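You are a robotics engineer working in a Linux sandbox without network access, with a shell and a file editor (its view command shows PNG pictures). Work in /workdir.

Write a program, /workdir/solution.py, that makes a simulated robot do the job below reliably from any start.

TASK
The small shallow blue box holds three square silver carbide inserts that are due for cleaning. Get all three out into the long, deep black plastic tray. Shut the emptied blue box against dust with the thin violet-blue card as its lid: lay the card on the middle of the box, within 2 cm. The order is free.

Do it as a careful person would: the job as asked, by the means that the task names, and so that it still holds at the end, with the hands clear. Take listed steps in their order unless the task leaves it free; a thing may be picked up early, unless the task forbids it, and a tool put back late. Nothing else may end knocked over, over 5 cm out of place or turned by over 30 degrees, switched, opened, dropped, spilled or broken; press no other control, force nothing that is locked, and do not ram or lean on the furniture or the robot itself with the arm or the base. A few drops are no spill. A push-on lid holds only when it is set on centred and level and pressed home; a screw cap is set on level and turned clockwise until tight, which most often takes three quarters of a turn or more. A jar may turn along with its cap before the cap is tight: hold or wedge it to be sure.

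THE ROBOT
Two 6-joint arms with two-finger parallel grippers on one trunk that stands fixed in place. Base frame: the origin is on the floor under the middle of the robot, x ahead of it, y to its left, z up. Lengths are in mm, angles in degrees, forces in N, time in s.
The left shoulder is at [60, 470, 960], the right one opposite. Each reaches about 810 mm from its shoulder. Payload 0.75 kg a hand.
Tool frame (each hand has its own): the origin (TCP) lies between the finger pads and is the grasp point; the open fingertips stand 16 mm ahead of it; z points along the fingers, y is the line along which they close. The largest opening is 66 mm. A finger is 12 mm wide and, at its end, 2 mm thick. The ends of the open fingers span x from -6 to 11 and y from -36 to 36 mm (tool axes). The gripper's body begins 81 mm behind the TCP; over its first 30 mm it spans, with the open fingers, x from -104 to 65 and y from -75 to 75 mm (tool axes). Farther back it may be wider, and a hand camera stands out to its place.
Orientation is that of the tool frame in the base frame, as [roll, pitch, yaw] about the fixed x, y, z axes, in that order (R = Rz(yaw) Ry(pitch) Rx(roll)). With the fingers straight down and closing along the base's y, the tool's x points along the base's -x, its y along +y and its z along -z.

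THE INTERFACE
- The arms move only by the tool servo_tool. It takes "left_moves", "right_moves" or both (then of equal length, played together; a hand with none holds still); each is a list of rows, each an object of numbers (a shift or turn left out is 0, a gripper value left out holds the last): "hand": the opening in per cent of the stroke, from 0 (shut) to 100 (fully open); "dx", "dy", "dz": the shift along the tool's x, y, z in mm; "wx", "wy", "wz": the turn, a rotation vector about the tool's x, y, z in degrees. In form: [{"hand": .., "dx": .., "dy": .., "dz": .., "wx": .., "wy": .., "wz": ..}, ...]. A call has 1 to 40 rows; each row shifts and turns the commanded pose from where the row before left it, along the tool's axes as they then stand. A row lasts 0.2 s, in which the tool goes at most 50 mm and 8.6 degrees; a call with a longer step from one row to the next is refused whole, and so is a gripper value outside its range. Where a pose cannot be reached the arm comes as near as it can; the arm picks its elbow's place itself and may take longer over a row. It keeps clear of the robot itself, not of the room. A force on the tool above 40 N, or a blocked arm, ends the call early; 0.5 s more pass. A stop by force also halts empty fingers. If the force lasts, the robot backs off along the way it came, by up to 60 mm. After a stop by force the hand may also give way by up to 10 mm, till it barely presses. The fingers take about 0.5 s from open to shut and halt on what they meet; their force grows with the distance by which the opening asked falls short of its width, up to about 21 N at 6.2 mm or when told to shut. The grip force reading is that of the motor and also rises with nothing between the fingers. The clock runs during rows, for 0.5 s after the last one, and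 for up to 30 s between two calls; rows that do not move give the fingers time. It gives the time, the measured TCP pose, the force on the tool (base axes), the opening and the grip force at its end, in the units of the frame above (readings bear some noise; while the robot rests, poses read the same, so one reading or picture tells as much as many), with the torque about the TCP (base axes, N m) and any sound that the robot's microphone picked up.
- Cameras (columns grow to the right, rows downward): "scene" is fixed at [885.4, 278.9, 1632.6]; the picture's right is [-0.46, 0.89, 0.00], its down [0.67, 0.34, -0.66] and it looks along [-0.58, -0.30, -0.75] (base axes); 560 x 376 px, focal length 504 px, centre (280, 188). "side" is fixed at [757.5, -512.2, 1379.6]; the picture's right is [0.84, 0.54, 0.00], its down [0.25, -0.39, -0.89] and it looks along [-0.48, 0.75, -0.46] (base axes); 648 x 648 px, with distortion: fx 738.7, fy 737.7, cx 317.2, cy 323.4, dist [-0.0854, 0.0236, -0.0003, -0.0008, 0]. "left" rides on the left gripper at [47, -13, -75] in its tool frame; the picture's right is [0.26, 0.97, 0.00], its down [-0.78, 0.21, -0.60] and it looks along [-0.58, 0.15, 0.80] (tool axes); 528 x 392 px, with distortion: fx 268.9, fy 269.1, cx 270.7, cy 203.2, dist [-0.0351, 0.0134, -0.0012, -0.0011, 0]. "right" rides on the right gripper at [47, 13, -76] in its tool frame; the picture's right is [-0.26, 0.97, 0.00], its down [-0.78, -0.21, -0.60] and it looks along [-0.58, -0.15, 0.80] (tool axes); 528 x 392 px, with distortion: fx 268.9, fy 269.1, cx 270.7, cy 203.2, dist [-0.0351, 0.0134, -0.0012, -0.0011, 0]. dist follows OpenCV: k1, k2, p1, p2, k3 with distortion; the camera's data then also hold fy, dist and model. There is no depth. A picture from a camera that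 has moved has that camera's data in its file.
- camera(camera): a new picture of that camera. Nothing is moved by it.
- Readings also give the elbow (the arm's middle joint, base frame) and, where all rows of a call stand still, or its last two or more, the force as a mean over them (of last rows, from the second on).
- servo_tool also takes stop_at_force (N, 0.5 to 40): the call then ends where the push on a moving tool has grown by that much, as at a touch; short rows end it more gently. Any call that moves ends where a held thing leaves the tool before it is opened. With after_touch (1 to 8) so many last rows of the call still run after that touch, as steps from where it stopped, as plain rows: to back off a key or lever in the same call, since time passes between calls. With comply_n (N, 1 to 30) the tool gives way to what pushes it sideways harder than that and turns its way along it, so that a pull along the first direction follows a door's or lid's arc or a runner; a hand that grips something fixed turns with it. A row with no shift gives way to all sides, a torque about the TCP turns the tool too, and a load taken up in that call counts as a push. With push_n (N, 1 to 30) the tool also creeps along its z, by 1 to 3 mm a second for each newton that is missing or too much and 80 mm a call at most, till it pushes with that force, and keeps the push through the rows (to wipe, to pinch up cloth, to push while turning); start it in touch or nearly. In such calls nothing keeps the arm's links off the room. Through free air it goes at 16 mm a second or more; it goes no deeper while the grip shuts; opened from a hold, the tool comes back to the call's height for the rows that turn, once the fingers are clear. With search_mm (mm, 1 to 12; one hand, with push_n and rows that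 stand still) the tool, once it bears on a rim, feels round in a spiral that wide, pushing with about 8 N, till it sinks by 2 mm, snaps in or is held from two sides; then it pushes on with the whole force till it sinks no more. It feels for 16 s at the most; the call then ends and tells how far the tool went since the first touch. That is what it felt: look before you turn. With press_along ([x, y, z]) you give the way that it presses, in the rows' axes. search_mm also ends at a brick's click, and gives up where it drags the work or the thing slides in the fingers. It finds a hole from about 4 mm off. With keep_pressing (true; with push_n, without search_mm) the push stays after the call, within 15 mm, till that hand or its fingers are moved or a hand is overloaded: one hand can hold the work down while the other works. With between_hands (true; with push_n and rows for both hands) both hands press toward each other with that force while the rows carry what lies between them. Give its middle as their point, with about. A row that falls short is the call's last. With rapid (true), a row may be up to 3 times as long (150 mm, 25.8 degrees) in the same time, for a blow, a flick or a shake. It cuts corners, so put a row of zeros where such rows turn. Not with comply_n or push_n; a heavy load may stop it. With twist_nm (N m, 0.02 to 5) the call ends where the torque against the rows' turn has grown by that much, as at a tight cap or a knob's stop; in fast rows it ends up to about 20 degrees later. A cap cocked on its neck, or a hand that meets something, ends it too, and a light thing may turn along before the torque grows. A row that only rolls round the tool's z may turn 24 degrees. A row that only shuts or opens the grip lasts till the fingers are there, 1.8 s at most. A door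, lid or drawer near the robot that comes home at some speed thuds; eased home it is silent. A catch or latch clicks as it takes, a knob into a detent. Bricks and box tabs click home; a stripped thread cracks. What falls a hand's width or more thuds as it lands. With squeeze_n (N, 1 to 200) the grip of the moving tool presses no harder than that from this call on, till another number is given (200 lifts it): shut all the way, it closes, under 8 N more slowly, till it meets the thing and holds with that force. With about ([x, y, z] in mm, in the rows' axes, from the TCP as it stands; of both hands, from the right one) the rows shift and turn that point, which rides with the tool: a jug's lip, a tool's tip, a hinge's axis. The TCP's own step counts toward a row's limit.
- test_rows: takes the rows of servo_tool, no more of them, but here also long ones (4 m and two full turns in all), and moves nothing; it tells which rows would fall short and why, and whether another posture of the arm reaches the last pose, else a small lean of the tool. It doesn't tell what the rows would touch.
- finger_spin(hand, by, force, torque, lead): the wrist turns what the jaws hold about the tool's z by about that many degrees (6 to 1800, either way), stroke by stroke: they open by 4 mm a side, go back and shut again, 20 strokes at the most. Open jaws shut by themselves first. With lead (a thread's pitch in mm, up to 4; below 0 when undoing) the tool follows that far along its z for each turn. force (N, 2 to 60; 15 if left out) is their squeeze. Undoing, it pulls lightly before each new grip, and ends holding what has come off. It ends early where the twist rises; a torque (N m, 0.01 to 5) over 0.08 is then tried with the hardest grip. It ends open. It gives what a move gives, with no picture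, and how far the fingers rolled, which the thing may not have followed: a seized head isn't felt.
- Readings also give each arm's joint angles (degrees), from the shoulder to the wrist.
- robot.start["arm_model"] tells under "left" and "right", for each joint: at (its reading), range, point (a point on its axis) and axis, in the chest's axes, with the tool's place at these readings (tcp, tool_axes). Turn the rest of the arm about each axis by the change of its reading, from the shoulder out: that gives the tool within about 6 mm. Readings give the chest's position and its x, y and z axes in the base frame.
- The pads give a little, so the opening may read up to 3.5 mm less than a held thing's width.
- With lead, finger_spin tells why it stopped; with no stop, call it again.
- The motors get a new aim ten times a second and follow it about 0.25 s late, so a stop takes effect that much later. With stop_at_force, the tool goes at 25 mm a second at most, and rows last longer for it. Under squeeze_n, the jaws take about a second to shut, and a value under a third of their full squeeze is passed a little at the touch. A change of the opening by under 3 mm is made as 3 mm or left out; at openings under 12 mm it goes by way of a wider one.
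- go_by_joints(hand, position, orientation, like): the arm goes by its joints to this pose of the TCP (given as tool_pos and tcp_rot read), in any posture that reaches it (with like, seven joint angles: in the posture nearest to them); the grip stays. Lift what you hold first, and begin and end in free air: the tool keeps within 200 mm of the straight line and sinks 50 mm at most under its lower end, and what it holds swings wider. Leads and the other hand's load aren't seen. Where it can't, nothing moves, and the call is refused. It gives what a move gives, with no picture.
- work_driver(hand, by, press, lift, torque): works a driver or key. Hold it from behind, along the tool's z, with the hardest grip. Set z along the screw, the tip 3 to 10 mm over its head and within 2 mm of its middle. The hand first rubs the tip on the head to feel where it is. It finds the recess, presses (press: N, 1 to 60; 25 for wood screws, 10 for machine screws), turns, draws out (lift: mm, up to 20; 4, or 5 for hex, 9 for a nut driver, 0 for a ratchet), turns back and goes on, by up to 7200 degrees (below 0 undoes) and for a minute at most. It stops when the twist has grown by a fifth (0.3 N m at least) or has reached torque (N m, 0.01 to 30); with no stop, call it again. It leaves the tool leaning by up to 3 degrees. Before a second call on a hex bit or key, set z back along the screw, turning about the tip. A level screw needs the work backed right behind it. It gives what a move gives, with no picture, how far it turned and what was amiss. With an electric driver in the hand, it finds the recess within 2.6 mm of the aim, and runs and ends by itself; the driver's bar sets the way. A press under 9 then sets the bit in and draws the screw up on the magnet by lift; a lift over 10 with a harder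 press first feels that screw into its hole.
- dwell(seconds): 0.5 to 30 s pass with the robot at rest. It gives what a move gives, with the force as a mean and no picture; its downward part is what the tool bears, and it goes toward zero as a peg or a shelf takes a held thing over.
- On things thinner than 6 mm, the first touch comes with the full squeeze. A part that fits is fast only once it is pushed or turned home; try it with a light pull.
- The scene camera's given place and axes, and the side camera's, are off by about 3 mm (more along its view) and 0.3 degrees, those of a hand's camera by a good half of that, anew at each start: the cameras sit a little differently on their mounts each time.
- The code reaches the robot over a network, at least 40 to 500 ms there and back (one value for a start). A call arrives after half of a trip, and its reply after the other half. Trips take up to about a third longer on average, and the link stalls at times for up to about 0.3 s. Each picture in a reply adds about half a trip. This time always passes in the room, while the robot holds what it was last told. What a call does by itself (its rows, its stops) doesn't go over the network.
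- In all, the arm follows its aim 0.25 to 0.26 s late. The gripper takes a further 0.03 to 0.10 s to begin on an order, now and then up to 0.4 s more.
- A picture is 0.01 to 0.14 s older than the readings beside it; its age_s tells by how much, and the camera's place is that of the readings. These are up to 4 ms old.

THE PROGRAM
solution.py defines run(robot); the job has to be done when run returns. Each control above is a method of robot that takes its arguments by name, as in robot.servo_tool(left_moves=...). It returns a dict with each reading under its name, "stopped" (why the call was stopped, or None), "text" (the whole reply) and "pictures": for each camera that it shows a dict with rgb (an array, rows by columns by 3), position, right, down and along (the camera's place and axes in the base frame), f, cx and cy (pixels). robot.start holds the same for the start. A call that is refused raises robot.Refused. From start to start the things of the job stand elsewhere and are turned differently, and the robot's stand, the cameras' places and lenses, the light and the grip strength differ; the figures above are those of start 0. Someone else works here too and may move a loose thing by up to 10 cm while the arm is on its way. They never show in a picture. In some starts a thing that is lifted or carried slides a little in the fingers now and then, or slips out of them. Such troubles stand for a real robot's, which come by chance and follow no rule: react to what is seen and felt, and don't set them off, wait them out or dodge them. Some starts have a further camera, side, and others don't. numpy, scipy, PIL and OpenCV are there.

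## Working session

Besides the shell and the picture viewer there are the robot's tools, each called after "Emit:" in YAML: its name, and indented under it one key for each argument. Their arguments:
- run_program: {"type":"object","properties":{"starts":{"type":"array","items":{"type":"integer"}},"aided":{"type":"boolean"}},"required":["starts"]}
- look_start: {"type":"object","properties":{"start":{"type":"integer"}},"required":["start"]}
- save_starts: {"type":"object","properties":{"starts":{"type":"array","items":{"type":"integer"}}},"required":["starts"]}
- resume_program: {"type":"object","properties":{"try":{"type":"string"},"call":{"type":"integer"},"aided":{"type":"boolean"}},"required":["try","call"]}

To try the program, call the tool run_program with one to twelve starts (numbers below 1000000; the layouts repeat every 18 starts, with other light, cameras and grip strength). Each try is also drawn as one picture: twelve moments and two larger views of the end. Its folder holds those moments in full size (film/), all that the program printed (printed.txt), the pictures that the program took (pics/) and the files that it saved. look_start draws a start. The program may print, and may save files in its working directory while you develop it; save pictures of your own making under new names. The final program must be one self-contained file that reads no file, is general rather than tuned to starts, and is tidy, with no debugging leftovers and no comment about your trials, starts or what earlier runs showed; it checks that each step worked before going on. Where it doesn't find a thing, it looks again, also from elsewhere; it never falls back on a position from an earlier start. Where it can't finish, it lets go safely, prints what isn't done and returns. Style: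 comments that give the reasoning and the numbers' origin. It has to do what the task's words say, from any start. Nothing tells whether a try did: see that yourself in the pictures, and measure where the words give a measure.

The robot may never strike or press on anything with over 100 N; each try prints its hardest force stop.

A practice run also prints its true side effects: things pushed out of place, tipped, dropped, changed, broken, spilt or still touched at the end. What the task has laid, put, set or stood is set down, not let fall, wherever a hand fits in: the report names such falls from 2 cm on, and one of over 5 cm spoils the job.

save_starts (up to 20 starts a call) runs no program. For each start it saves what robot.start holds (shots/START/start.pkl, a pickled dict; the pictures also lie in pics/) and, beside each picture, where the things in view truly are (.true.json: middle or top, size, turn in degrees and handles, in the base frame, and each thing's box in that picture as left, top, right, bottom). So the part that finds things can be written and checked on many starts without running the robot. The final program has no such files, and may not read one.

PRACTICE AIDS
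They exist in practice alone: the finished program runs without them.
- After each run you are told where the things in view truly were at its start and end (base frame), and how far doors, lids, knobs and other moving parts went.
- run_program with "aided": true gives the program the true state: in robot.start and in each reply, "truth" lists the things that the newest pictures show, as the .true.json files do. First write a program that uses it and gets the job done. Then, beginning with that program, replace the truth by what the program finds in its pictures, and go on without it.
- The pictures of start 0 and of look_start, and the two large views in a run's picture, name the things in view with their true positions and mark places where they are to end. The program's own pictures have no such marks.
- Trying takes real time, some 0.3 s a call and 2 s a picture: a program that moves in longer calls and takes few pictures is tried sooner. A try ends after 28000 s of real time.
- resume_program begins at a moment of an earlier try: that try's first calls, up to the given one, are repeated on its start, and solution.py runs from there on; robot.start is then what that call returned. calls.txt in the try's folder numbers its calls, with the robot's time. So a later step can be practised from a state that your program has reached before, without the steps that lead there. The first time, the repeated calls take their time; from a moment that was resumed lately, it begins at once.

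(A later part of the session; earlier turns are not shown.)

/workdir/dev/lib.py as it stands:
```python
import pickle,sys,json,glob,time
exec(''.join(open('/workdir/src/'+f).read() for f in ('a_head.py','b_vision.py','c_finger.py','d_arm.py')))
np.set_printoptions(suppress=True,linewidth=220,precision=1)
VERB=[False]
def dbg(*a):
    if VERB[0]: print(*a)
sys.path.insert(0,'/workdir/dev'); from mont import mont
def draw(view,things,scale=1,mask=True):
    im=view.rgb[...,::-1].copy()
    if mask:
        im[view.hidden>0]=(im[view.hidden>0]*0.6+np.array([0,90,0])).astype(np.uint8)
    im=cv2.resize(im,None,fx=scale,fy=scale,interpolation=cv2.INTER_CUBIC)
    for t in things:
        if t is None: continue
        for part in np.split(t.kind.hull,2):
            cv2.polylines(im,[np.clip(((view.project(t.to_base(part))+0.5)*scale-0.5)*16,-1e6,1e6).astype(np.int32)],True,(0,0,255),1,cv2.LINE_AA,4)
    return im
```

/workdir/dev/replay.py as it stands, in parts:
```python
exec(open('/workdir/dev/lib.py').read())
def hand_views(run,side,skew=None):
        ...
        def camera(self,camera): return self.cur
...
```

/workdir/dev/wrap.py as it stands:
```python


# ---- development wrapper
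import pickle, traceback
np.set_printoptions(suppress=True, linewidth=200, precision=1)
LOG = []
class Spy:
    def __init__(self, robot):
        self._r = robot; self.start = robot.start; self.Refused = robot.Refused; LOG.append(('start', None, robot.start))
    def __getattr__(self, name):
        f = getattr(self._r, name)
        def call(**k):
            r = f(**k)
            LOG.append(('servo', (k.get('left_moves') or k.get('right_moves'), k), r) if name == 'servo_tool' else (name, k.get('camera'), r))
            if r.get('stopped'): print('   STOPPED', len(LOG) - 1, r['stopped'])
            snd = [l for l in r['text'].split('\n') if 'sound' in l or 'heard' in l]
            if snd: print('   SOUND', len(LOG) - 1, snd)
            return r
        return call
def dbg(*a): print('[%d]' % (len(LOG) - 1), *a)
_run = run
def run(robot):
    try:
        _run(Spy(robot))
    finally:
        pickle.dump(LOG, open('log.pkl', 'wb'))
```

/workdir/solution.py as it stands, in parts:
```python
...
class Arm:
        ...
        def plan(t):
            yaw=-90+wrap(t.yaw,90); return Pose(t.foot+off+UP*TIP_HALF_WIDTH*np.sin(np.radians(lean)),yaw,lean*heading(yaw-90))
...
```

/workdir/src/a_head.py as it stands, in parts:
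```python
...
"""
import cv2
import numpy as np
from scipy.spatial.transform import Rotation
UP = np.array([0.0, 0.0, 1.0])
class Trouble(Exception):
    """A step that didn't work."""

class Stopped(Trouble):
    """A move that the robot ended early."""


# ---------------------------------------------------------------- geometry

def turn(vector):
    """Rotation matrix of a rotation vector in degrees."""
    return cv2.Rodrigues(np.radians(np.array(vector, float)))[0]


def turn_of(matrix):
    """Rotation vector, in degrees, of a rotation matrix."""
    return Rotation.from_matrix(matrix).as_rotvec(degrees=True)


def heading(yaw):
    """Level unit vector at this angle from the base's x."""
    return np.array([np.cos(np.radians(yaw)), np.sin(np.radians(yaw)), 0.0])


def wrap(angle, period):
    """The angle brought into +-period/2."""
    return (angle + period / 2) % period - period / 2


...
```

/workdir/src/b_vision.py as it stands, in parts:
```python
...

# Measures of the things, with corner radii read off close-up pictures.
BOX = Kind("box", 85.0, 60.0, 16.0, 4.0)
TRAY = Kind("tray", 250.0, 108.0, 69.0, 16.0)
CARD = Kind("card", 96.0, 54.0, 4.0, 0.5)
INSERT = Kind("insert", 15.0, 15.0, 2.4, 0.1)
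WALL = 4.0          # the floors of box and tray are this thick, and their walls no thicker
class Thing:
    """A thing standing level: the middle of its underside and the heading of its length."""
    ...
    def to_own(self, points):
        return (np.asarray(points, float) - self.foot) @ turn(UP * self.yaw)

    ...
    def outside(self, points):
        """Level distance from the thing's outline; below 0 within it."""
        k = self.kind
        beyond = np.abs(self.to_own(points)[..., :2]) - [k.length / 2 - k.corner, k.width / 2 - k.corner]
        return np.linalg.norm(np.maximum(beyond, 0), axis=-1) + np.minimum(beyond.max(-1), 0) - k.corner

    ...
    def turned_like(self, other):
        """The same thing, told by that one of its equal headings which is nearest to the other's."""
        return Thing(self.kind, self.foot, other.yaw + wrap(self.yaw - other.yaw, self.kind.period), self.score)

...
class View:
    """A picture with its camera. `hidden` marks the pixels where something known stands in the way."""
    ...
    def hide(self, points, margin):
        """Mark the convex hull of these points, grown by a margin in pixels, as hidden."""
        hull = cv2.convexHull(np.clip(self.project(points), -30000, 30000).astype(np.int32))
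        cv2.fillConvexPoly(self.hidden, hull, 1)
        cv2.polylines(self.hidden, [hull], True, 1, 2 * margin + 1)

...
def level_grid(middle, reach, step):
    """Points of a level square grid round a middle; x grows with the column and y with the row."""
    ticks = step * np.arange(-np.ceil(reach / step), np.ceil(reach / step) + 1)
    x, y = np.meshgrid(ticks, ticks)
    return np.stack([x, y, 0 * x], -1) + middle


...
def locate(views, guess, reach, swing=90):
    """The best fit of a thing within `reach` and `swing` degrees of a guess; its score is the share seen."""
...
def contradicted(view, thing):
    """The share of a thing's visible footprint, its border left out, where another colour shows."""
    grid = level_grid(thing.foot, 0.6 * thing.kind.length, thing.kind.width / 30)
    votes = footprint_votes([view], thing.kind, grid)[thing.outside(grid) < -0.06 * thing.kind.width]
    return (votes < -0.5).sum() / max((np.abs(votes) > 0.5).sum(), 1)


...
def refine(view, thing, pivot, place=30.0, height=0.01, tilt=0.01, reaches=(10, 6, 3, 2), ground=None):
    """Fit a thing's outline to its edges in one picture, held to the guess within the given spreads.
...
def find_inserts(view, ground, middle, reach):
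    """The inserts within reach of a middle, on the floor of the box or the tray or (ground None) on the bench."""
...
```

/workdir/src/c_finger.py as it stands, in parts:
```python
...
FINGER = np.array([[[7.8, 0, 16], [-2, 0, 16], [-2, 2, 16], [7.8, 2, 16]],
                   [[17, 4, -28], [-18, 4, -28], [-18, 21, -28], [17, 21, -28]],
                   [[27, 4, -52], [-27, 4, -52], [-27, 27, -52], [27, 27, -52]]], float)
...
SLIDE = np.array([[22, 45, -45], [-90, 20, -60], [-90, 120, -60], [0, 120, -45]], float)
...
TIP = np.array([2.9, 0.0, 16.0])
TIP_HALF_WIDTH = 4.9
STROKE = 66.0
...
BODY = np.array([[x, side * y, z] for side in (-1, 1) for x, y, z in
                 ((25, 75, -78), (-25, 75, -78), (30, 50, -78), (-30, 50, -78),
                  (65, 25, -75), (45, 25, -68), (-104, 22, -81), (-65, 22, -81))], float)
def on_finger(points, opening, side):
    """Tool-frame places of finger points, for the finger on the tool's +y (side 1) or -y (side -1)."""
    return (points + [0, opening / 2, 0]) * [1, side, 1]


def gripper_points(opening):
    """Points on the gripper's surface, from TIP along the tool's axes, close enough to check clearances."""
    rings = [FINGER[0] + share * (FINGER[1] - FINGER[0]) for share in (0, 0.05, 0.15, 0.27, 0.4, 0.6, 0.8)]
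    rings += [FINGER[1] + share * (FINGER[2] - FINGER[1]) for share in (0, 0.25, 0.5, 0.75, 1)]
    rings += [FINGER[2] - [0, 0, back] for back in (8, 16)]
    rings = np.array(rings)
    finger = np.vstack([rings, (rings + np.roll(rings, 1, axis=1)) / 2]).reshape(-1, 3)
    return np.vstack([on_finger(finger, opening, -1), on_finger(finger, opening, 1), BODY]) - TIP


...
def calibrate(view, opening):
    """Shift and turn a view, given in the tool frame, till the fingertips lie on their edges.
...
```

View /tmp/m.png

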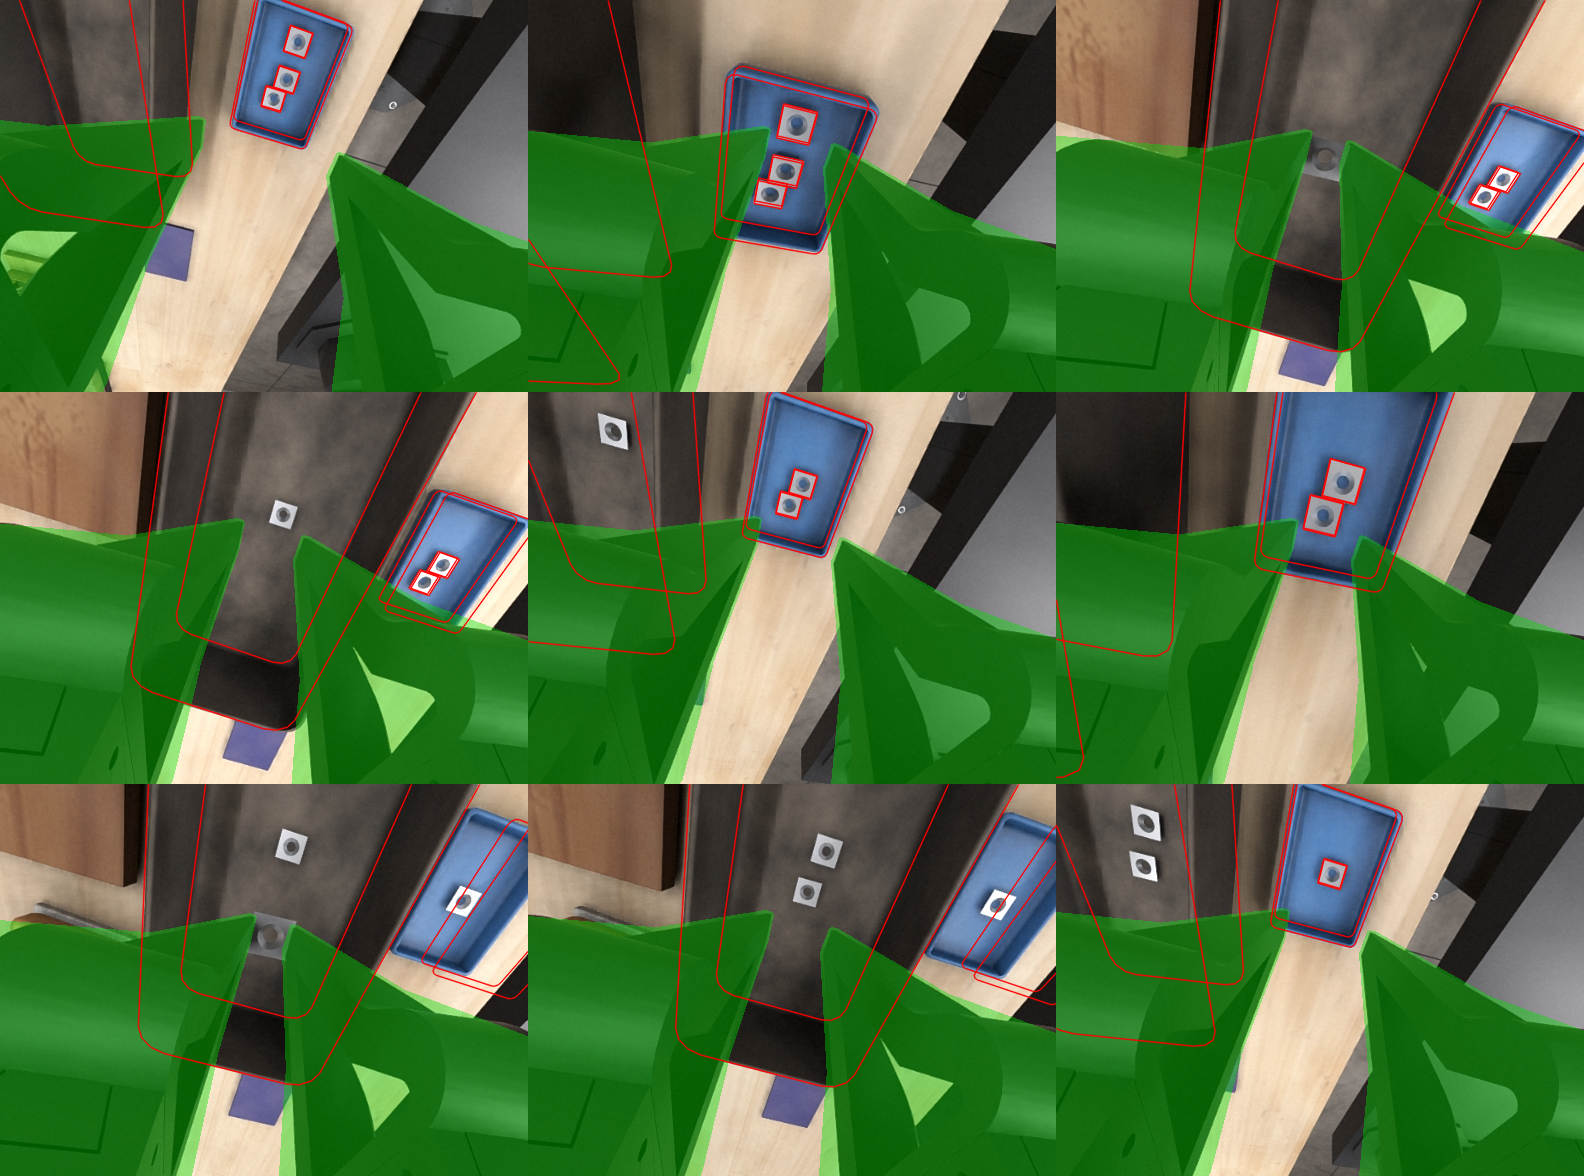

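```bash
cd /workdir && cat > src/d_arm.py <<'E'


# ---------------------------------------------------------------- the arms

class Pose:
    """The place of TIP, the heading of the tool's x, and a level rotation vector that tilts the hand."""

    def __init__(self, tip, yaw, tilt=(0, 0, 0)):
        self.tip, self.yaw, self.tilt = np.array(tip, float), float(yaw), np.array(tilt, float)
        self.axes = turn(self.tilt) @ np.column_stack([heading(yaw), heading(yaw - 90), -UP])

    @classmethod
    def of(cls, tip, axes):
        axis = np.cross(-UP, axes[:, 2])
        tilt = unit(axis) * np.degrees(np.arccos(np.clip(-axes[2, 2], -1, 1)))
        x = turn(-tilt) @ axes[:, 0]
        return cls(tip, np.degrees(np.arctan2(x[1], x[0])), tilt)

    def shifted(self, by):
        return Pose(self.tip + by, self.yaw, self.tilt)

    def at_height(self, z):
        return self.shifted(UP * (z - self.tip[2]))

    def distance(self, other):
        return np.linalg.norm((self.tip - other.tip)[:2])

    def to_base(self, points):
        return self.tip + points @ self.axes.T


class Chain:
    """Kinematics of one arm's six turning joints, from the robot's own arm model."""

    def __init__(self, start, side):
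        model = start["arm_model"][side]
        chest, frame = np.array(start["chest position"]), np.array(start["chest axes"])
        self.used = [i for i, (low, high) in enumerate(model["range"]) if high > low]
        self.rest = np.array(model["at"])[self.used]
        self.range = np.array(model["range"])[self.used]
        self.points = np.array(model["point"])[self.used] @ frame + chest
        self.hinges = np.array(model["axis"])[self.used] @ frame
        self.tcp = np.array(model["tcp"]) @ frame + chest
        self.axes = Rotation.from_matrix((np.array(model["tool_axes"]) @ frame).T).as_matrix()
        shoulder, elbow, wrist = self.points[[1, 2, 4]]
        self.shoulder, self.hand_length = shoulder, np.linalg.norm(self.tcp - wrist)
        self.stretch = np.linalg.norm(elbow - shoulder) + np.linalg.norm(wrist - elbow)

    def forward(self, joints):
        """The TCP's place and axes, and each joint's point and axis."""
        rotation, shift, points, hinges = np.eye(3), np.zeros(3), [], []
        for point, hinge, angle in zip(self.points, self.hinges, joints - self.rest):
            points.append(rotation @ point + shift)
            hinges.append(rotation @ hinge)
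            step = turn(hinge * angle)
            shift, rotation = shift + rotation @ (point - step @ point), rotation @ step
        return rotation @ self.tcp + shift, rotation @ self.axes, np.array(points), np.array(hinges)

    def inverse(self, tcp, axes, near):
        """Joint angles for a pose, found by damped Newton steps from a posture near it."""
        joints = np.array(near, float)
        for _ in range(50):
            place, rotation, points, hinges = self.forward(joints)
            error = np.r_[tcp - place, turn_of(axes @ rotation.T)]
            if np.abs(error).max() < 0.005:
                break
            slope = np.vstack([np.radians(np.cross(hinges, place - points)).T, hinges.T])
            step = np.linalg.solve(slope.T @ slope + 1e-3 * np.eye(6), slope.T @ error)
            joints += step * min(1.0, 15 / max(np.abs(step).max(), 1e-9))
        return joints


class Arm:
    """One arm, steered in joint space so that each joint's friction can be made up for."""

    # Friction holds a joint short of its aim. These are the leads that it needs going down and going
    # up, measured with slow sweeps; each free move improves them, within 0.6 degrees.
    LEADS = np.array([(-0.12, -1.9, -0.35, -0.05, -0.25, -0.25), (0.15, 0.4, 0.25, 0.15, 0.25, 0.15)])
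    # Errors that shift the fingertips by under 0.4 mm aren't worth a new aim.
    SMALL = np.array([0.04, 0.08, 0.06, 0.12, 0.1, 0.3])
    SHOULDER = np.eye(6)[1]

    def __init__(self, robot, side):
        self.robot, self.side = robot, side
        self.sign = 1 if side == "left" else -1
        self.chain = Chain(robot.start, side)
        self.lead = self.LEADS.copy()
        self.skew = np.eye(3)       # turns the read orientation into the true one
        self.levelled = False
        self.mounts = []            # (weight, place, axes) of the camera in the tool frame
        self.read(robot.start)
        self.aim = self.joints.copy()

    def read(self, reply):
        self.angles = reply[self.side + "_joint angles"]
        self.tcp = np.array(reply[self.side + "_tool_pos"], float)
        self.axes = Rotation.from_euler("xyz", reply[self.side + "_tcp_rot"], degrees=True).as_matrix()
        self.opening = reply[self.side + "_opening"]
        self.joints = self.chain.inverse(self.tcp, self.axes, np.array(self.angles)[self.chain.used])

    def pose(self):
        axes = self.skew @ self.axes
        return Pose.of(self.tcp + axes @ TIP, axes)

    # -- what the arm can reach

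    def bearing(self, point):
        return np.degrees(np.arctan2(*(point - self.chain.shoulder)[1::-1]))

    def twist(self, pose):
        """About the angle that the last joint needs: 0 with the tool's x toward the shoulder."""
        return wrap(pose.yaw - 180 - self.bearing(pose.tip), 360)

    def spare(self, pose):
        """How much farther the wrist could go with the elbow still bent by 26 degrees."""
        wrist = pose.tip - pose.axes @ TIP - self.chain.hand_length * self.skew.T @ pose.axes[:, 2]
        return self.chain.stretch * np.cos(np.radians(13)) - np.linalg.norm(wrist - self.chain.shoulder)

    def joints_for(self, pose, near):
        return self.chain.inverse(pose.tip - pose.axes @ TIP, self.skew.T @ pose.axes, near)

    def reaches(self, pose):
        if self.spare(pose) < 0:
            return False
        # Start from a half-bent arm that points at the pose.
        joints = self.joints_for(pose, np.array([-self.bearing(pose.tip), 35, 65, 0, 80, self.twist(pose)]))
        return np.all((joints > self.chain.range[:, 0] + 4) & (joints < self.chain.range[:, 1] - 4))

    def leaned(self, pose):
        """The pose, with the fingers pointing outward as much as is needed to reach it."""
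        outward = heading(self.bearing(pose.tip) - 90)
        for extra in range(50):
            tried = Pose(pose.tip, pose.yaw, pose.tilt + extra * outward)
            if self.spare(tried) >= 0:
                return tried
        raise Trouble("the %s arm can't reach (%.0f, %.0f, %.0f)" % (self.side, *pose.tip))

    def vantage(self, point, height):
        """A pose from which the camera sees a point just ahead of the fingertips.

        The camera goes on the side away from the shoulder, where leaning the hand for more reach
        turns its view down onto the work. 20 degrees are kept from the last joint's stop.
        """
        bearing = self.bearing(point)
        yaw = -self.sign * max(90, 20 - self.sign * bearing)
        for lean in range(0, 45, 3):
            pose = Pose(point, yaw, lean * heading(bearing - 90))
            pose = pose.shifted(pose.axes[:, 2] * height / pose.axes[2, 2] + 10 * heading(yaw))
            if self.spare(pose) > 10:
                break
        return pose

    # -- moving

    def send(self, aims, rest, opening=None, **options):
        """Play joint aims as rows of servo_tool, then stand still for `rest` rows."""
        rows = []
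        tcp, axes = self.chain.forward(self.aim)[:2]
        for aim in aims:
            next_tcp, next_axes = self.chain.forward(aim)[:2]
            rotation = turn_of(axes.T @ next_axes)
            # A change of lead can make a step longer than a row may be (50 mm, 8.6 degrees).
            parts = int(max(np.linalg.norm(next_tcp - tcp) / 48, np.linalg.norm(rotation) / 8.4)) + 1
            for part in range(parts):
                shift = (axes @ turn(rotation * part / parts)).T @ (next_tcp - tcp) / parts
                rows.append(dict(zip(("dx", "dy", "dz", "wx", "wy", "wz"), map(float, np.r_[shift, rotation / parts]))))
            tcp, axes, self.aim = next_tcp, next_axes, aim
        rows += [{"dx": 0.0} for _ in range(rest)]
        if opening is not None:
            rows[0]["hand"] = float(np.clip(100 * opening / STROKE, 0, 100))
        for first in range(0, len(rows), 40):
            reply = self.robot.servo_tool(**{self.side + "_moves": rows[first:first + 40]}, **options)
            self.read(reply)
            if reply["stopped"]:
                self.rebase()
                raise Trouble("a move was stopped: " + reply["stopped"])

    def rebase(self):
        """Rows count from the commanded pose, which a stop leaves unknown: command one outright."""
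        tcp, axes = self.tcp + 5 * UP, self.axes
        try:
            reply = self.robot.go_by_joints(hand=self.side, position=tcp.tolist(), like=list(self.angles),
                                            orientation=Rotation.from_matrix(axes).as_euler("xyz", degrees=True).tolist())
        except self.robot.Refused:
            self.aim = self.joints.copy()
            return
        self.read(reply)
        self.aim = self.joints.copy() if reply["stopped"] else self.chain.inverse(tcp, axes, self.joints)

    def drive(self, pose, speed, opening=None, free=True):
        """One straight move, at `speed` mm/s."""
        start = self.pose()
        # Turning by way of the last joint's middle keeps it off its stops.
        swing = self.twist(pose) - self.twist(start) + self.bearing(pose.tip) - self.bearing(start.tip)
        count = 1 + int(max(np.linalg.norm(pose.tip - start.tip) / (0.2 * speed),
                            (abs(swing) + np.linalg.norm(pose.tilt - start.tilt)) / 7))
        wanted, aim, aims = self.joints, self.aim, []
        expected, way = self.joints.copy(), np.zeros(6, int)
        for share in np.arange(1, count + 1) / count:
            between = Pose(start.tip + share * (pose.tip - start.tip), start.yaw + share * swing,
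                           start.tilt + share * (pose.tilt - start.tilt))
            wanted = self.joints_for(self.leaned(between), wanted)
            moves = np.abs(wanted - expected) > self.SMALL
            way[moves] = np.sign(wanted - expected)[moves]
            expected[moves] = wanted[moves]
            aim = np.where(moves, wanted + np.where(way > 0, self.lead[1], self.lead[0]), aim)
            aims.append(aim)
        self.send(aims, 2, opening)
        if free:
            for joint in np.flatnonzero(way):
                self.lead[int(way[joint] > 0), joint] += 0.5 * (expected[joint] - self.joints[joint])
            self.lead = np.clip(self.lead, self.LEADS - 0.6, self.LEADS + 0.6)

    def go(self, pose, within=5.0, speed=150.0, opening=None):
        """Move through free air till the readings put the tip this near the pose (twice that in height)."""
        for _ in range(5):
            self.drive(pose, speed, opening)
            if np.linalg.norm((self.pose().tip - pose.tip) * [1, 1, 0.5]) < within:
                break

    def grip(self, opening, **options):
        self.send([], 4, opening, **options)

    def lower(self, floor, depth):
        """Let the tip down from just above `floor` till it bears lightly, or is `depth` below that.

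        The force reading is mostly friction, so the touch is told from the tip's staying behind.
        Only the shoulder turns: the other joints stay put, and with them the tip's place. Going
        down it lags 0.6 degrees at most; 0.9 without the tip sinking is a touch of a few newtons.
        """
        level, shoulder = self.pose().tip[2], self.joints[1]
        per_mm = np.degrees(1 / np.linalg.norm((self.tcp - self.chain.shoulder)[:2]))
        step = shoulder + 0.2 + per_mm * max(level - floor, 0) - self.aim[1]
        for _ in range(25):
            self.send([self.aim + step * self.SHOULDER], 2)
            step, z = 2 * per_mm, self.pose().tip[2]
            dbg('      lower z-floor %.1f' % (z - floor), self.pose().tip[:2], 'lag %.2f %.2f' % (self.aim[1] - shoulder, self.aim[1] - self.joints[1]))  # DEV
            if z < floor - depth:
                break
            if z < level - 0.7:
                level, shoulder = z, self.joints[1]
            elif self.aim[1] - shoulder > 0.9:
                return True
        return False

    # -- the hand camera

    def look(self, empty=True):
        """A picture from the hand camera, placed by the calibrated mount and the known skew."""
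        view = View(self.robot.camera(camera=self.side)["pictures"][self.side])
        view.position, view.axes = self.axes.T @ (view.position - self.tcp), self.axes.T @ view.axes
        if empty and self.opening > 18:
            share = calibrate(view, self.opening)
            if share > 0.5:
                # A wide opening measures the camera's distance best.
                self.mounts.append(((share * self.opening) ** 2, view.position, view.axes))
        if self.mounts:
            weights, places, axes = zip(*self.mounts)
            view.position = np.average(places, 0, weights)
            view.axes = Rotation.from_matrix(axes).mean(weights).as_matrix()
        for side in (-1, 1):
            finger = on_finger(FINGER, self.opening, side)
            view.hide(np.vstack(finger[:2]), 1)
            view.hide(np.vstack([*finger[1:], on_finger(SLIDE, self.opening, side)]), 2)
        axes = self.skew @ self.axes
        view.position, view.axes = self.tcp + axes @ view.position, axes @ view.axes
        return view

    def level_by(self, view, thing):
        """Fit a thing in this arm's view, and take from it the hand's true tilt. None if it doesn't fit.

        The readings are up to 6 degrees off at first; later that changes by about a degree with the posture.
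        """
        spread = 0.7 if self.levelled else 4.0
        fitted, correction = refine(view, thing, self.tcp, height=8.0, tilt=spread)
        dbg('    fit', fitted, '%.2f/%.2f' % (thing.score, fitted.score), turn_of(correction @ self.skew))  # DEV
        if fitted.score < 0.6 or np.linalg.norm(turn_of(correction)) > 3 + 2 * spread:
            return None
        self.skew, self.levelled = correction @ self.skew, True
        view.position, view.axes = self.tcp + correction @ (view.position - self.tcp), correction @ view.axes
        return fitted

    def hide_in(self, view):
        """Mark this arm, as a row of 80 mm cubes and the gripper's hull, as covering part of a fixed camera's picture."""
        points = self.chain.forward(self.joints)[2]
        cube = 40 * np.array(np.meshgrid(*[(-1, 1)] * 3)).reshape(3, -1).T
        for a, b in zip(points[[0, 2, 4]], points[[2, 4, 5]]):
            for centre in np.linspace(a, b, 10):
                if (centre - view.position) @ view.axes[:, 2] > 80:
                    view.hide(centre + cube, 1)
        view.hide(self.pose().to_base(np.vstack([gripper_points(self.opening), BODY - TIP - 40 * UP])), 3)
E
python3 - <<'E'
s=open('/workdir/src/a_head.py').read()
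s=s.replace('''class Stopped(Trouble):
    """A move that the robot ended early."""


''','')
s=s.replace('''def heading(yaw):''','''def unit(vector):
    return vector / max(np.linalg.norm(vector), 1e-9)


def heading(yaw):''')
s=s.replace("import cv2\n","from itertools import product\n\nimport cv2\n")
open('/workdir/src/a_head.py','w').write(s)
E
cat > src/e_plan.py <<'E'


# ---------------------------------------------------------------- planning

# Room that the gripper should keep from each thing: its measuring error and the arm's, together.
MARGIN = {TRAY: 6.0, BOX: 3.0, CARD: 3.0, INSERT: 3.5}
LEANS = (0, 5, -5, 10, -10, 15, -15, 20, -20, 25, -25, 30, -30)


class Hold:
    """How the hand stands to a thing, its fingertips down on the level of the thing's underside.

    It is turned from the thing's length, leaned about the closing line (so that both fingers still
    reach the floor), rolled about the tool's x, and shifted along the tool's x and y.
    """

    def __init__(self, opening, turned, lean, roll=0.0, shift=(0.0, 0.0), cost=0.0):
        self.opening, self.turned, self.lean, self.roll, self.shift = opening, turned, lean, roll, shift
        self.cost = cost + 0.06 * abs(lean) + 0.25 * abs(roll)
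        self.shortfall, self.blocker = 0.0, None

    def pose(self, thing):
        yaw = thing.yaw + self.turned
        x, y = heading(yaw), heading(yaw - 90)
        rise = TIP_HALF_WIDTH * abs(np.sin(np.radians(self.lean))) + self.opening / 2 * abs(np.sin(np.radians(self.roll)))
        return Pose(thing.foot + self.shift[0] * x + self.shift[1] * y + rise * UP, yaw, self.lean * y + self.roll * x)

    def __repr__(self):  # DEV
        return 'hold(op %g turn %g lean %g roll %g shift %s cost %.1f short %.1f %s)' % (self.opening, self.turned, self.lean, self.roll, np.round(self.shift, 1), self.cost, self.shortfall, self.blocker and self.blocker.kind.name)  # DEV


def clearance(points, thing, tip):
    """Least distance of the points from a thing; from its walls, if the tip is within a box or tray."""
    beside = thing.outside(points)
    if thing.kind in (BOX, TRAY) and thing.outside(tip) < 0:
        beside = -beside - WALL
    above = points[..., 2] - thing.foot[2] - thing.kind.height
    return np.where((beside > 0) & (above > 0), np.hypot(beside, above), np.maximum(beside, above)).min()


def best_hold(arm, thing, holds, obstacles):
    """The hold that the arm reaches and that best keeps clear of the obstacles, with its cost. None if none is in reach.

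    A millimetre of missing room costs as much as 17 degrees of lean.
    """
    ranked = []
    for hold in holds:
        pose = hold.pose(thing)
        spare = arm.spare(pose.shifted(10 * UP))
        if spare < 0:
            continue
        points = pose.to_base(gripper_points(hold.opening))
        missing = [max(MARGIN[other.kind] - clearance(points, other, pose.tip), 0) for other in obstacles]
        hold.shortfall, hold.blocker = max(zip(missing, obstacles), key=lambda pair: pair[0], default=(0, None))
        # A nearly straight elbow is hard to steer, and the camera sees best facing the shoulder.
        hold.cost += sum(missing) + 0.07 * max(30 - spare, 0) + 0.006 * max(150 - abs(arm.twist(pose)), 0)
        ranked.append(hold)
    ranked.sort(key=lambda hold: hold.cost)
    return next((hold for hold in ranked if arm.reaches(hold.pose(thing))), None)


def insert_holds():
    """Ways to pinch an insert, with 4 mm beside each finger or, in a tight spot, 2.5."""
    for opening, turned, lean, roll, shift in product((23, 20), (0, 90, 180, 270), LEANS, (0, 3, -3), (0, 2, -2, 4, -4)):
        # A leaned finger bears with its lower corner, about 1 mm from its middle for each 7 degrees.
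        yield Hold(opening, turned, lean, roll, (shift + lean / 7, 0), 0.12 * shift ** 2 + 0.3 * (23 - opening))


def card_holds(lean, opening):
    """The card is too long for the jaws, so it is taken across its width, at its middle."""
    return [Hold(opening, turned, lean, shift=(lean / 10, 0)) for turned in (0, 180)]


def low_route(start, goal, points, tray):
    """Poses that carry these points (tool axes) from start to goal at low height, round the tray.

    None if no way with one corner keeps clear.
    """
    def room(a, b):
        shares = np.linspace(0, 1, 2 + int(a.distance(b) / 15))[:, None, None]
        return clearance(a.to_base(points) + shares * (b.to_base(points) - a.to_base(points)), tray, goal.tip)

    needed = min(12.0, room(start, start) - 1, room(goal, goal) - 1)
    middle = (start.tip + goal.tip) / 2
    corners = [Pose(tip, goal.yaw, goal.tilt) for tip in level_grid(middle, 120, 15).reshape(-1, 3)]
    corners.sort(key=lambda corner: corner.distance(start) + corner.distance(goal))
    return next(([corner, goal] for corner in corners if min(room(start, corner), room(corner, goal)) >= needed), None)
E
cat > src/f_job.py <<'E'


# ---------------------------------------------------------------- the job

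INSERTS = 3
# The middle and the reach of the part of the bench that the arms can work on. The height is a first
# guess only: the hand camera measures it, and the fingers feel for it.
BENCH, BENCH_REACH = np.array([450.0, 0.0, 880.0]), 380.0
# The fingertips cross the bench this high: the tray is 69 mm tall and nothing near it over 76.
TRAVEL = 92.0
# A firm hold on a few grams of carbide; the card is squeezed no harder than its weight needs.
SQUEEZE = {INSERT: 12.0, CARD: 8.0}
# The task allows the card 20 mm from the box's middle; this much still covers the opening.
LID_WITHIN = 7.0


class Job:
    def __init__(self, robot):
        self.robot = robot
        self.arms = [Arm(robot, "left"), Arm(robot, "right")]
        self.arm = None         # the arm at work; the places below are as its camera sees them
        self.things = {}        # box, tray and card by their kinds
        self.in_tray = []       # inserts seen in the tray, in the tray's own axes
        self.held = None        # the kind of thing in the fingers
        self.hold = None        # and how it was taken

    box = property(lambda self: self.things[BOX])
    tray = property(lambda self: self.things[TRAY])
    card = property(lambda self: self.things[CARD])
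    bench = property(lambda self: self.box.foot[2] if BOX in self.things else BENCH[2])

    # -- arms

    def rise(self):
        """Straight up to the travelling height."""
        pose = self.arm.pose()
        if pose.tip[2] < self.bench + TRAVEL - 10:
            self.arm.go(pose.at_height(self.bench + TRAVEL), 8, 80)

    def park(self):
        """Both hands high beside their own shoulders, clear of the work and of the fixed cameras' view."""
        if self.arm:
            self.rise()
        for arm in self.arms:
            pose = Pose(arm.chain.shoulder + [200, -90 * arm.sign, 160], 180)
            if arm.pose().distance(pose) > 30:
                arm.go(pose, 20, 200, STROKE)

    def use(self, *things):
        """Work with the arm whose shoulder is nearest to all of these things."""
        arm = min(self.arms, key=lambda arm: max(np.linalg.norm(thing.foot - arm.chain.shoulder) for thing in things))
        if arm is not self.arm:
            self.park()
            self.arm = arm
            self.visit(BOX)
            self.visit_tray()

    def look_from(self, point, height=100.0):
        """Take the open, empty hand over a point and look at it."""
        self.rise()
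        self.arm.go(self.arm.vantage(np.r_[point[:2], self.bench], height), opening=STROKE)
        return self.arm.look()

    # -- finding things

    def fixed_views(self):
        views = []
        for name in ("scene", "side"):
            if name in self.robot.start["pictures"]:
                views.append(View(self.robot.camera(camera=name)["pictures"][name]))
                for arm in self.arms:
                    arm.hide_in(views[-1])
        return views

    def survey(self, *kinds):
        """Find things to within a centimetre with the fixed cameras or, where these fail, with the hands'."""
        self.park()
        views = self.fixed_views()
        for kind in kinds:
            thing = locate(views, Thing(kind, BENCH, 0), BENCH_REACH)
            dbg('survey', thing, round(thing.score, 2))  # DEV
            self.things[kind] = thing if thing.score > 0.3 else self.search(kind, thing)

    def search(self, kind, hint):
        """Look for a thing from high over the bench, first where a hint of it showed."""
        points = [hint.foot] if hint.score > 0.05 else []
        points += [BENCH + [x, y, 0] for y in (200, 50, -100, -250) for x in (-100, 70)]
        working = self.arm
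        try:
            for point in points:
                arm = self.arms[int(point[1] < 0)]
                if arm is not self.arm:
                    self.park()
                    self.arm = arm
                thing = locate([self.look_from(point, 180)], Thing(kind, point, 0), 200)
                dbg('search', thing, round(thing.score, 2))  # DEV
                if thing.score > 0.45:
                    return thing
            raise Trouble("the %s is nowhere to be seen" % kind.name)
        finally:
            self.park()
            self.arm = working

    def measure(self, view, kind, reach, swing=90):
        """Measure the box or the card in a hand view, near where it was. True if it is there."""
        for other in (TRAY, CARD):
            if other is not kind and other in self.things and (other is TRAY or self.card_on_box()):
                view.hide(self.things[other].corners(), 2)
        rough = locate([view], self.things[kind], reach, swing)
        fitted = self.arm.level_by(view, rough) if rough.score > 0.03 else None
        if fitted:
            self.things[kind] = fitted.turned_like(self.things[kind])
        return fitted is not None

    def card_on_box(self):
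        return self.card.foot[2] > self.bench + BOX.height / 2

    def visit(self, kind):
        """Measure the box or the card from right above it, wherever it has got to. Returns the view."""
        for _ in range(4):
            before = self.things[kind]
            view = self.look_from(before.foot)
            if not self.measure(view, kind, 130):
                self.survey(TRAY, kind)
            elif self.things[kind].distance(before) < 25:
                return view
        raise Trouble("the hand camera can't make out the %s" % kind.name)

    def measure_tray(self, view):
        """Measure the tray in a view from above it, and note the inserts in it. True if it is where it was."""
        rough = locate([view], self.tray.at_height(self.bench), 15, 6)
        fitted, _ = refine(view, rough, self.arm.tcp, place=3.0, reaches=(14, 8, 5, 4))
        dbg('    tray', fitted, '%.2f/%.2f' % (rough.score, fitted.score), 'wrong %.2f' % contradicted(view, fitted))  # DEV
        if fitted.score < 0.35 or contradicted(view, fitted) > 0.12:
            return False
        self.things[TRAY] = fitted
        return True

    def inserts_in_tray(self, view):
        """Add the inserts that a view shows in the tray to the known ones; returns those in view."""
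        found = find_inserts(view, self.tray, self.tray.foot + WALL * UP, TRAY.length / 2)
        for insert in found:
            place = self.tray.to_own(insert.foot)
            self.in_tray = [other for other in self.in_tray if np.linalg.norm(other - place) > 11] + [place]
        dbg('    in tray', found, len(self.in_tray))  # DEV
        return found

    def visit_tray(self, along=None):
        """Measure the tray from above a point this far along it; by default, the point nearest to the box."""
        for _ in range(3):
            where = np.clip(self.tray.to_own(self.box.foot)[0], -60, 60) if along is None else along
            view = self.look_from(self.tray.to_base([where, 0, 0]), 130)
            if self.measure_tray(view):
                return self.inserts_in_tray(view)
            before = self.tray
            self.survey(TRAY)
            self.things[TRAY] = self.tray.turned_like(before)
        raise Trouble("the hand camera can't make out the tray")

    def count_in_tray(self):
        """Count anew, first over where inserts were seen, then from end to end."""
        first = [np.mean(self.in_tray, 0)[0]] if self.in_tray else []
        for along in first + [None, 70, -70]:
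            if along in first or not first:
                self.in_tray, first = [], [np.inf]
            self.visit_tray(along)
            if len(self.in_tray) >= INSERTS:
                break
        return len(self.in_tray)

    # -- taking and setting down

    def close_in(self, thing, hold, see):
        """Bring the open fingers down round a thing till they bear on its floor; `see` measures it anew."""
        # At 30 mm the tip is above the box's walls; at 7 it is above inserts and card.
        for height, within in ((30, 2.0), (7, 1.2)):
            for _ in range(3):
                self.arm.go(hold.pose(thing).shifted(height * UP), within, 70, hold.opening)
                thing = see(thing)
                dbg('  hover', height, 'err', self.arm.pose().tip - hold.pose(thing).tip)  # DEV
                if self.arm.pose().distance(hold.pose(thing)) < 1.5 * within:
                    break
        self.arm.lower(hold.pose(thing).tip[2], 4)
        return thing

    def take(self, thing, hold, see):
        """Pinch a thing by its edges and lift it clear of the box's walls."""
        dbg('take', thing, hold)  # DEV
        thing = see(self.close_in(thing, hold, see))
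        pose = hold.pose(thing)
        off = (self.arm.pose().tip - pose.tip) @ Pose(pose.tip, pose.yaw).axes
        dbg('  down: off', off, 'tilt', self.arm.pose().tilt - pose.tilt)  # DEV
        if abs(off[1]) > (hold.opening - thing.kind.width) / 2 + 0.5 or abs(off[0]) > 0.3 * thing.kind.length:
            raise Trouble("the fingers came down beside the %s" % thing.kind.name)
        self.arm.grip(0, squeeze_n=SQUEEZE[thing.kind])
        self.held, self.hold = thing.kind, hold
        dbg('  grip', self.arm.opening)  # DEV
        self.check_hold()
        self.arm.go(self.arm.pose().at_height(self.bench + BOX.height + 15), 5, 40)
        self.check_hold()

    def holding(self):
        """The pads give, so a held thing reads up to 3.5 mm under its width; one held askew reads wider."""
        return self.held is not None and -4.5 < self.arm.opening - self.held.width < 7

    def check_hold(self):
        if not self.holding():
            raise Trouble("the %s isn't in the fingers" % self.held.name)

    def set_down(self, floor):
        """Lower the held thing till it bears, let go with 3.5 mm beside each finger, and rise."""
        if not self.arm.lower(floor, 14):
            raise Trouble("found nothing to set the %s on" % self.held.name)
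        self.check_hold()
        self.arm.grip(self.held.width + 7)
        self.held = None
        self.arm.go(self.arm.pose().shifted(20 * UP), 5, 40)
        self.rise()

    def make_room(self, thing, blocker, distance, see, obstacles):
        """Slide a thing away from what is in the gripper's way, with the fingertips resting on it."""
        outward = unit(np.array([np.subtract(*blocker.outside(thing.foot + [step, -step])) for step in np.eye(3)]))
        away = outward * (1 if blocker.outside(thing.foot) > 0 else -1)
        top = UP * (WALL if thing.kind is BOX else thing.kind.height)
        sides = (0,) if thing.kind is INSERT else (0, 14, -14)
        holds = [Hold(0, turned, lean, shift=(0, side), cost=0.05 * abs(side))
                 for turned, lean, side in product((0, 90, 180, 270), LEANS, sides)]
        hold = best_hold(self.arm, thing.shifted(top), holds, obstacles)
        dbg('make room', thing, blocker, away * distance, hold)  # DEV
        if hold is None or hold.shortfall > 4:
            raise Trouble("no room for the fingers at the %s" % thing.kind.name)
        self.rise()
        self.arm.go(hold.pose(thing).at_height(self.bench + TRAVEL), opening=hold.opening)
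        self.arm.go(hold.pose(thing).shifted(top + 28 * UP), 3, 70)
        thing = see(thing)
        self.arm.go(hold.pose(thing).shifted(top + 7 * UP), 2, 70)
        self.arm.lower(hold.pose(thing).tip[2] + top[2], 4)
        # Aiming 5 mm too deep keeps a few newtons on the tips.
        self.arm.drive(self.arm.pose().shifted(away * distance - 5 * UP), 20, free=False)
        self.arm.go(self.arm.pose().shifted(25 * UP), 5, 40)

    def see_flat(self, thing):
        """The box or the card measured anew from close by."""
        if not self.measure(self.arm.look(), thing.kind, 12, 6):
            raise Trouble("the %s is no longer under the hand" % thing.kind.name)
        return self.things[thing.kind]

    # -- the inserts

    def inserts_on(self, view, ground, middle, reach):
        """The inserts round a middle in the box or, with ground None, on the bench."""
        if ground is BOX:
            return find_inserts(view, self.box, np.r_[middle[:2], self.bench + WALL], reach)
        for thing in self.things.values():
            view.hide(thing.corners(), 4)
        return find_inserts(view, None, np.r_[middle[:2], self.bench], reach)

    def strays(self):
        """Look for an insert that has slipped onto the bench, round the box and the tray."""
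        for x, y in ((0, 0), (-90, 0), (90, 0), (0, 90), (0, -90), (-90, 90), (90, 90), (-90, -90), (90, -90)):
            point = self.box.to_base([x, y, 0])
            found = self.inserts_on(self.look_from(point, 120), None, point, 90)
            if found:
                return self.inserts_on(self.look_from(found[0].foot), None, found[0].foot, 30)
        return []

    def take_insert(self, inserts, ground):
        """Take whichever of the inserts has the most room round it."""
        plans = []
        for insert in inserts:
            obstacles = [other for other in inserts if other is not insert] + list(self.things.values())
            hold = best_hold(self.arm, insert, insert_holds(), obstacles)
            if hold:
                plans.append((hold, insert, obstacles))
        if not plans:
            raise Trouble("no insert is within reach")
        hold, insert, obstacles = min(plans, key=lambda plan: plan[0].cost)

        def see(before):
            view = self.arm.look()
            if ground is BOX and not self.measure(view, BOX, 12, 6):
                raise Trouble("the box is no longer under the hand")
            near = [other for other in self.inserts_on(view, ground, before.foot, 30) if other.distance(before) < 8]
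            if not near:
                raise Trouble("the insert is no longer under the hand")
            return near[0].turned_like(before)

        if hold.shortfall > 3:
            if ground is BOX and hold.blocker.kind is TRAY:
                return self.make_room(self.box, self.tray, hold.shortfall + 8, self.see_flat, obstacles + [insert])
            return self.make_room(insert, hold.blocker, hold.shortfall + 6, see, obstacles)
        self.arm.go(hold.pose(insert).at_height(self.bench + TRAVEL))
        self.take(insert, hold, see)

    def plan_drop(self):
        """A free spot on the tray's floor, in the tray's axes, and the hold for it."""
        near = self.tray.to_own(self.arm.pose().tip)[0]
        plans = []
        for along in np.arange(-90, 91, 10):
            if all(np.linalg.norm(other[:2] - [along, 0]) > 27 for other in self.in_tray):
                # A short way, and the lean at which the insert was taken, so that it lands flat.
                holds = [Hold(INSERT.width + 7, turned, lean, roll, (0, side), 0.01 * abs(along - near) + 0.03 * abs(side)
                              + 0.1 * abs(lean - self.hold.lean) - 0.06 * abs(lean))
                         for turned, lean, (roll, side) in product((0, 180), LEANS, ((0, 0), (8, -9), (-8, 9), (8, 9), (-8, -9)))]
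                spot = Thing(INSERT, self.tray.to_base([along, 0, WALL]), self.tray.yaw)
                hold = best_hold(self.arm, spot, holds, [self.tray])
                if hold:
                    plans.append((np.array([along, 0, WALL]), hold))
        if not plans:
            raise Trouble("no free spot in the tray is within reach")
        return min(plans, key=lambda plan: plan[1].cost)

    def put_in_tray(self):
        self.rise()
        for _ in range(4):
            spot, hold = self.plan_drop()
            over_spot = lambda: hold.pose(Thing(INSERT, self.tray.to_base(spot), self.tray.yaw))
            dbg('drop', spot, hold, over_spot().tip)  # DEV
            self.arm.go(over_spot().at_height(self.bench + TRAVEL), 4, 100)
            self.check_hold()
            view = self.arm.look(empty=False)
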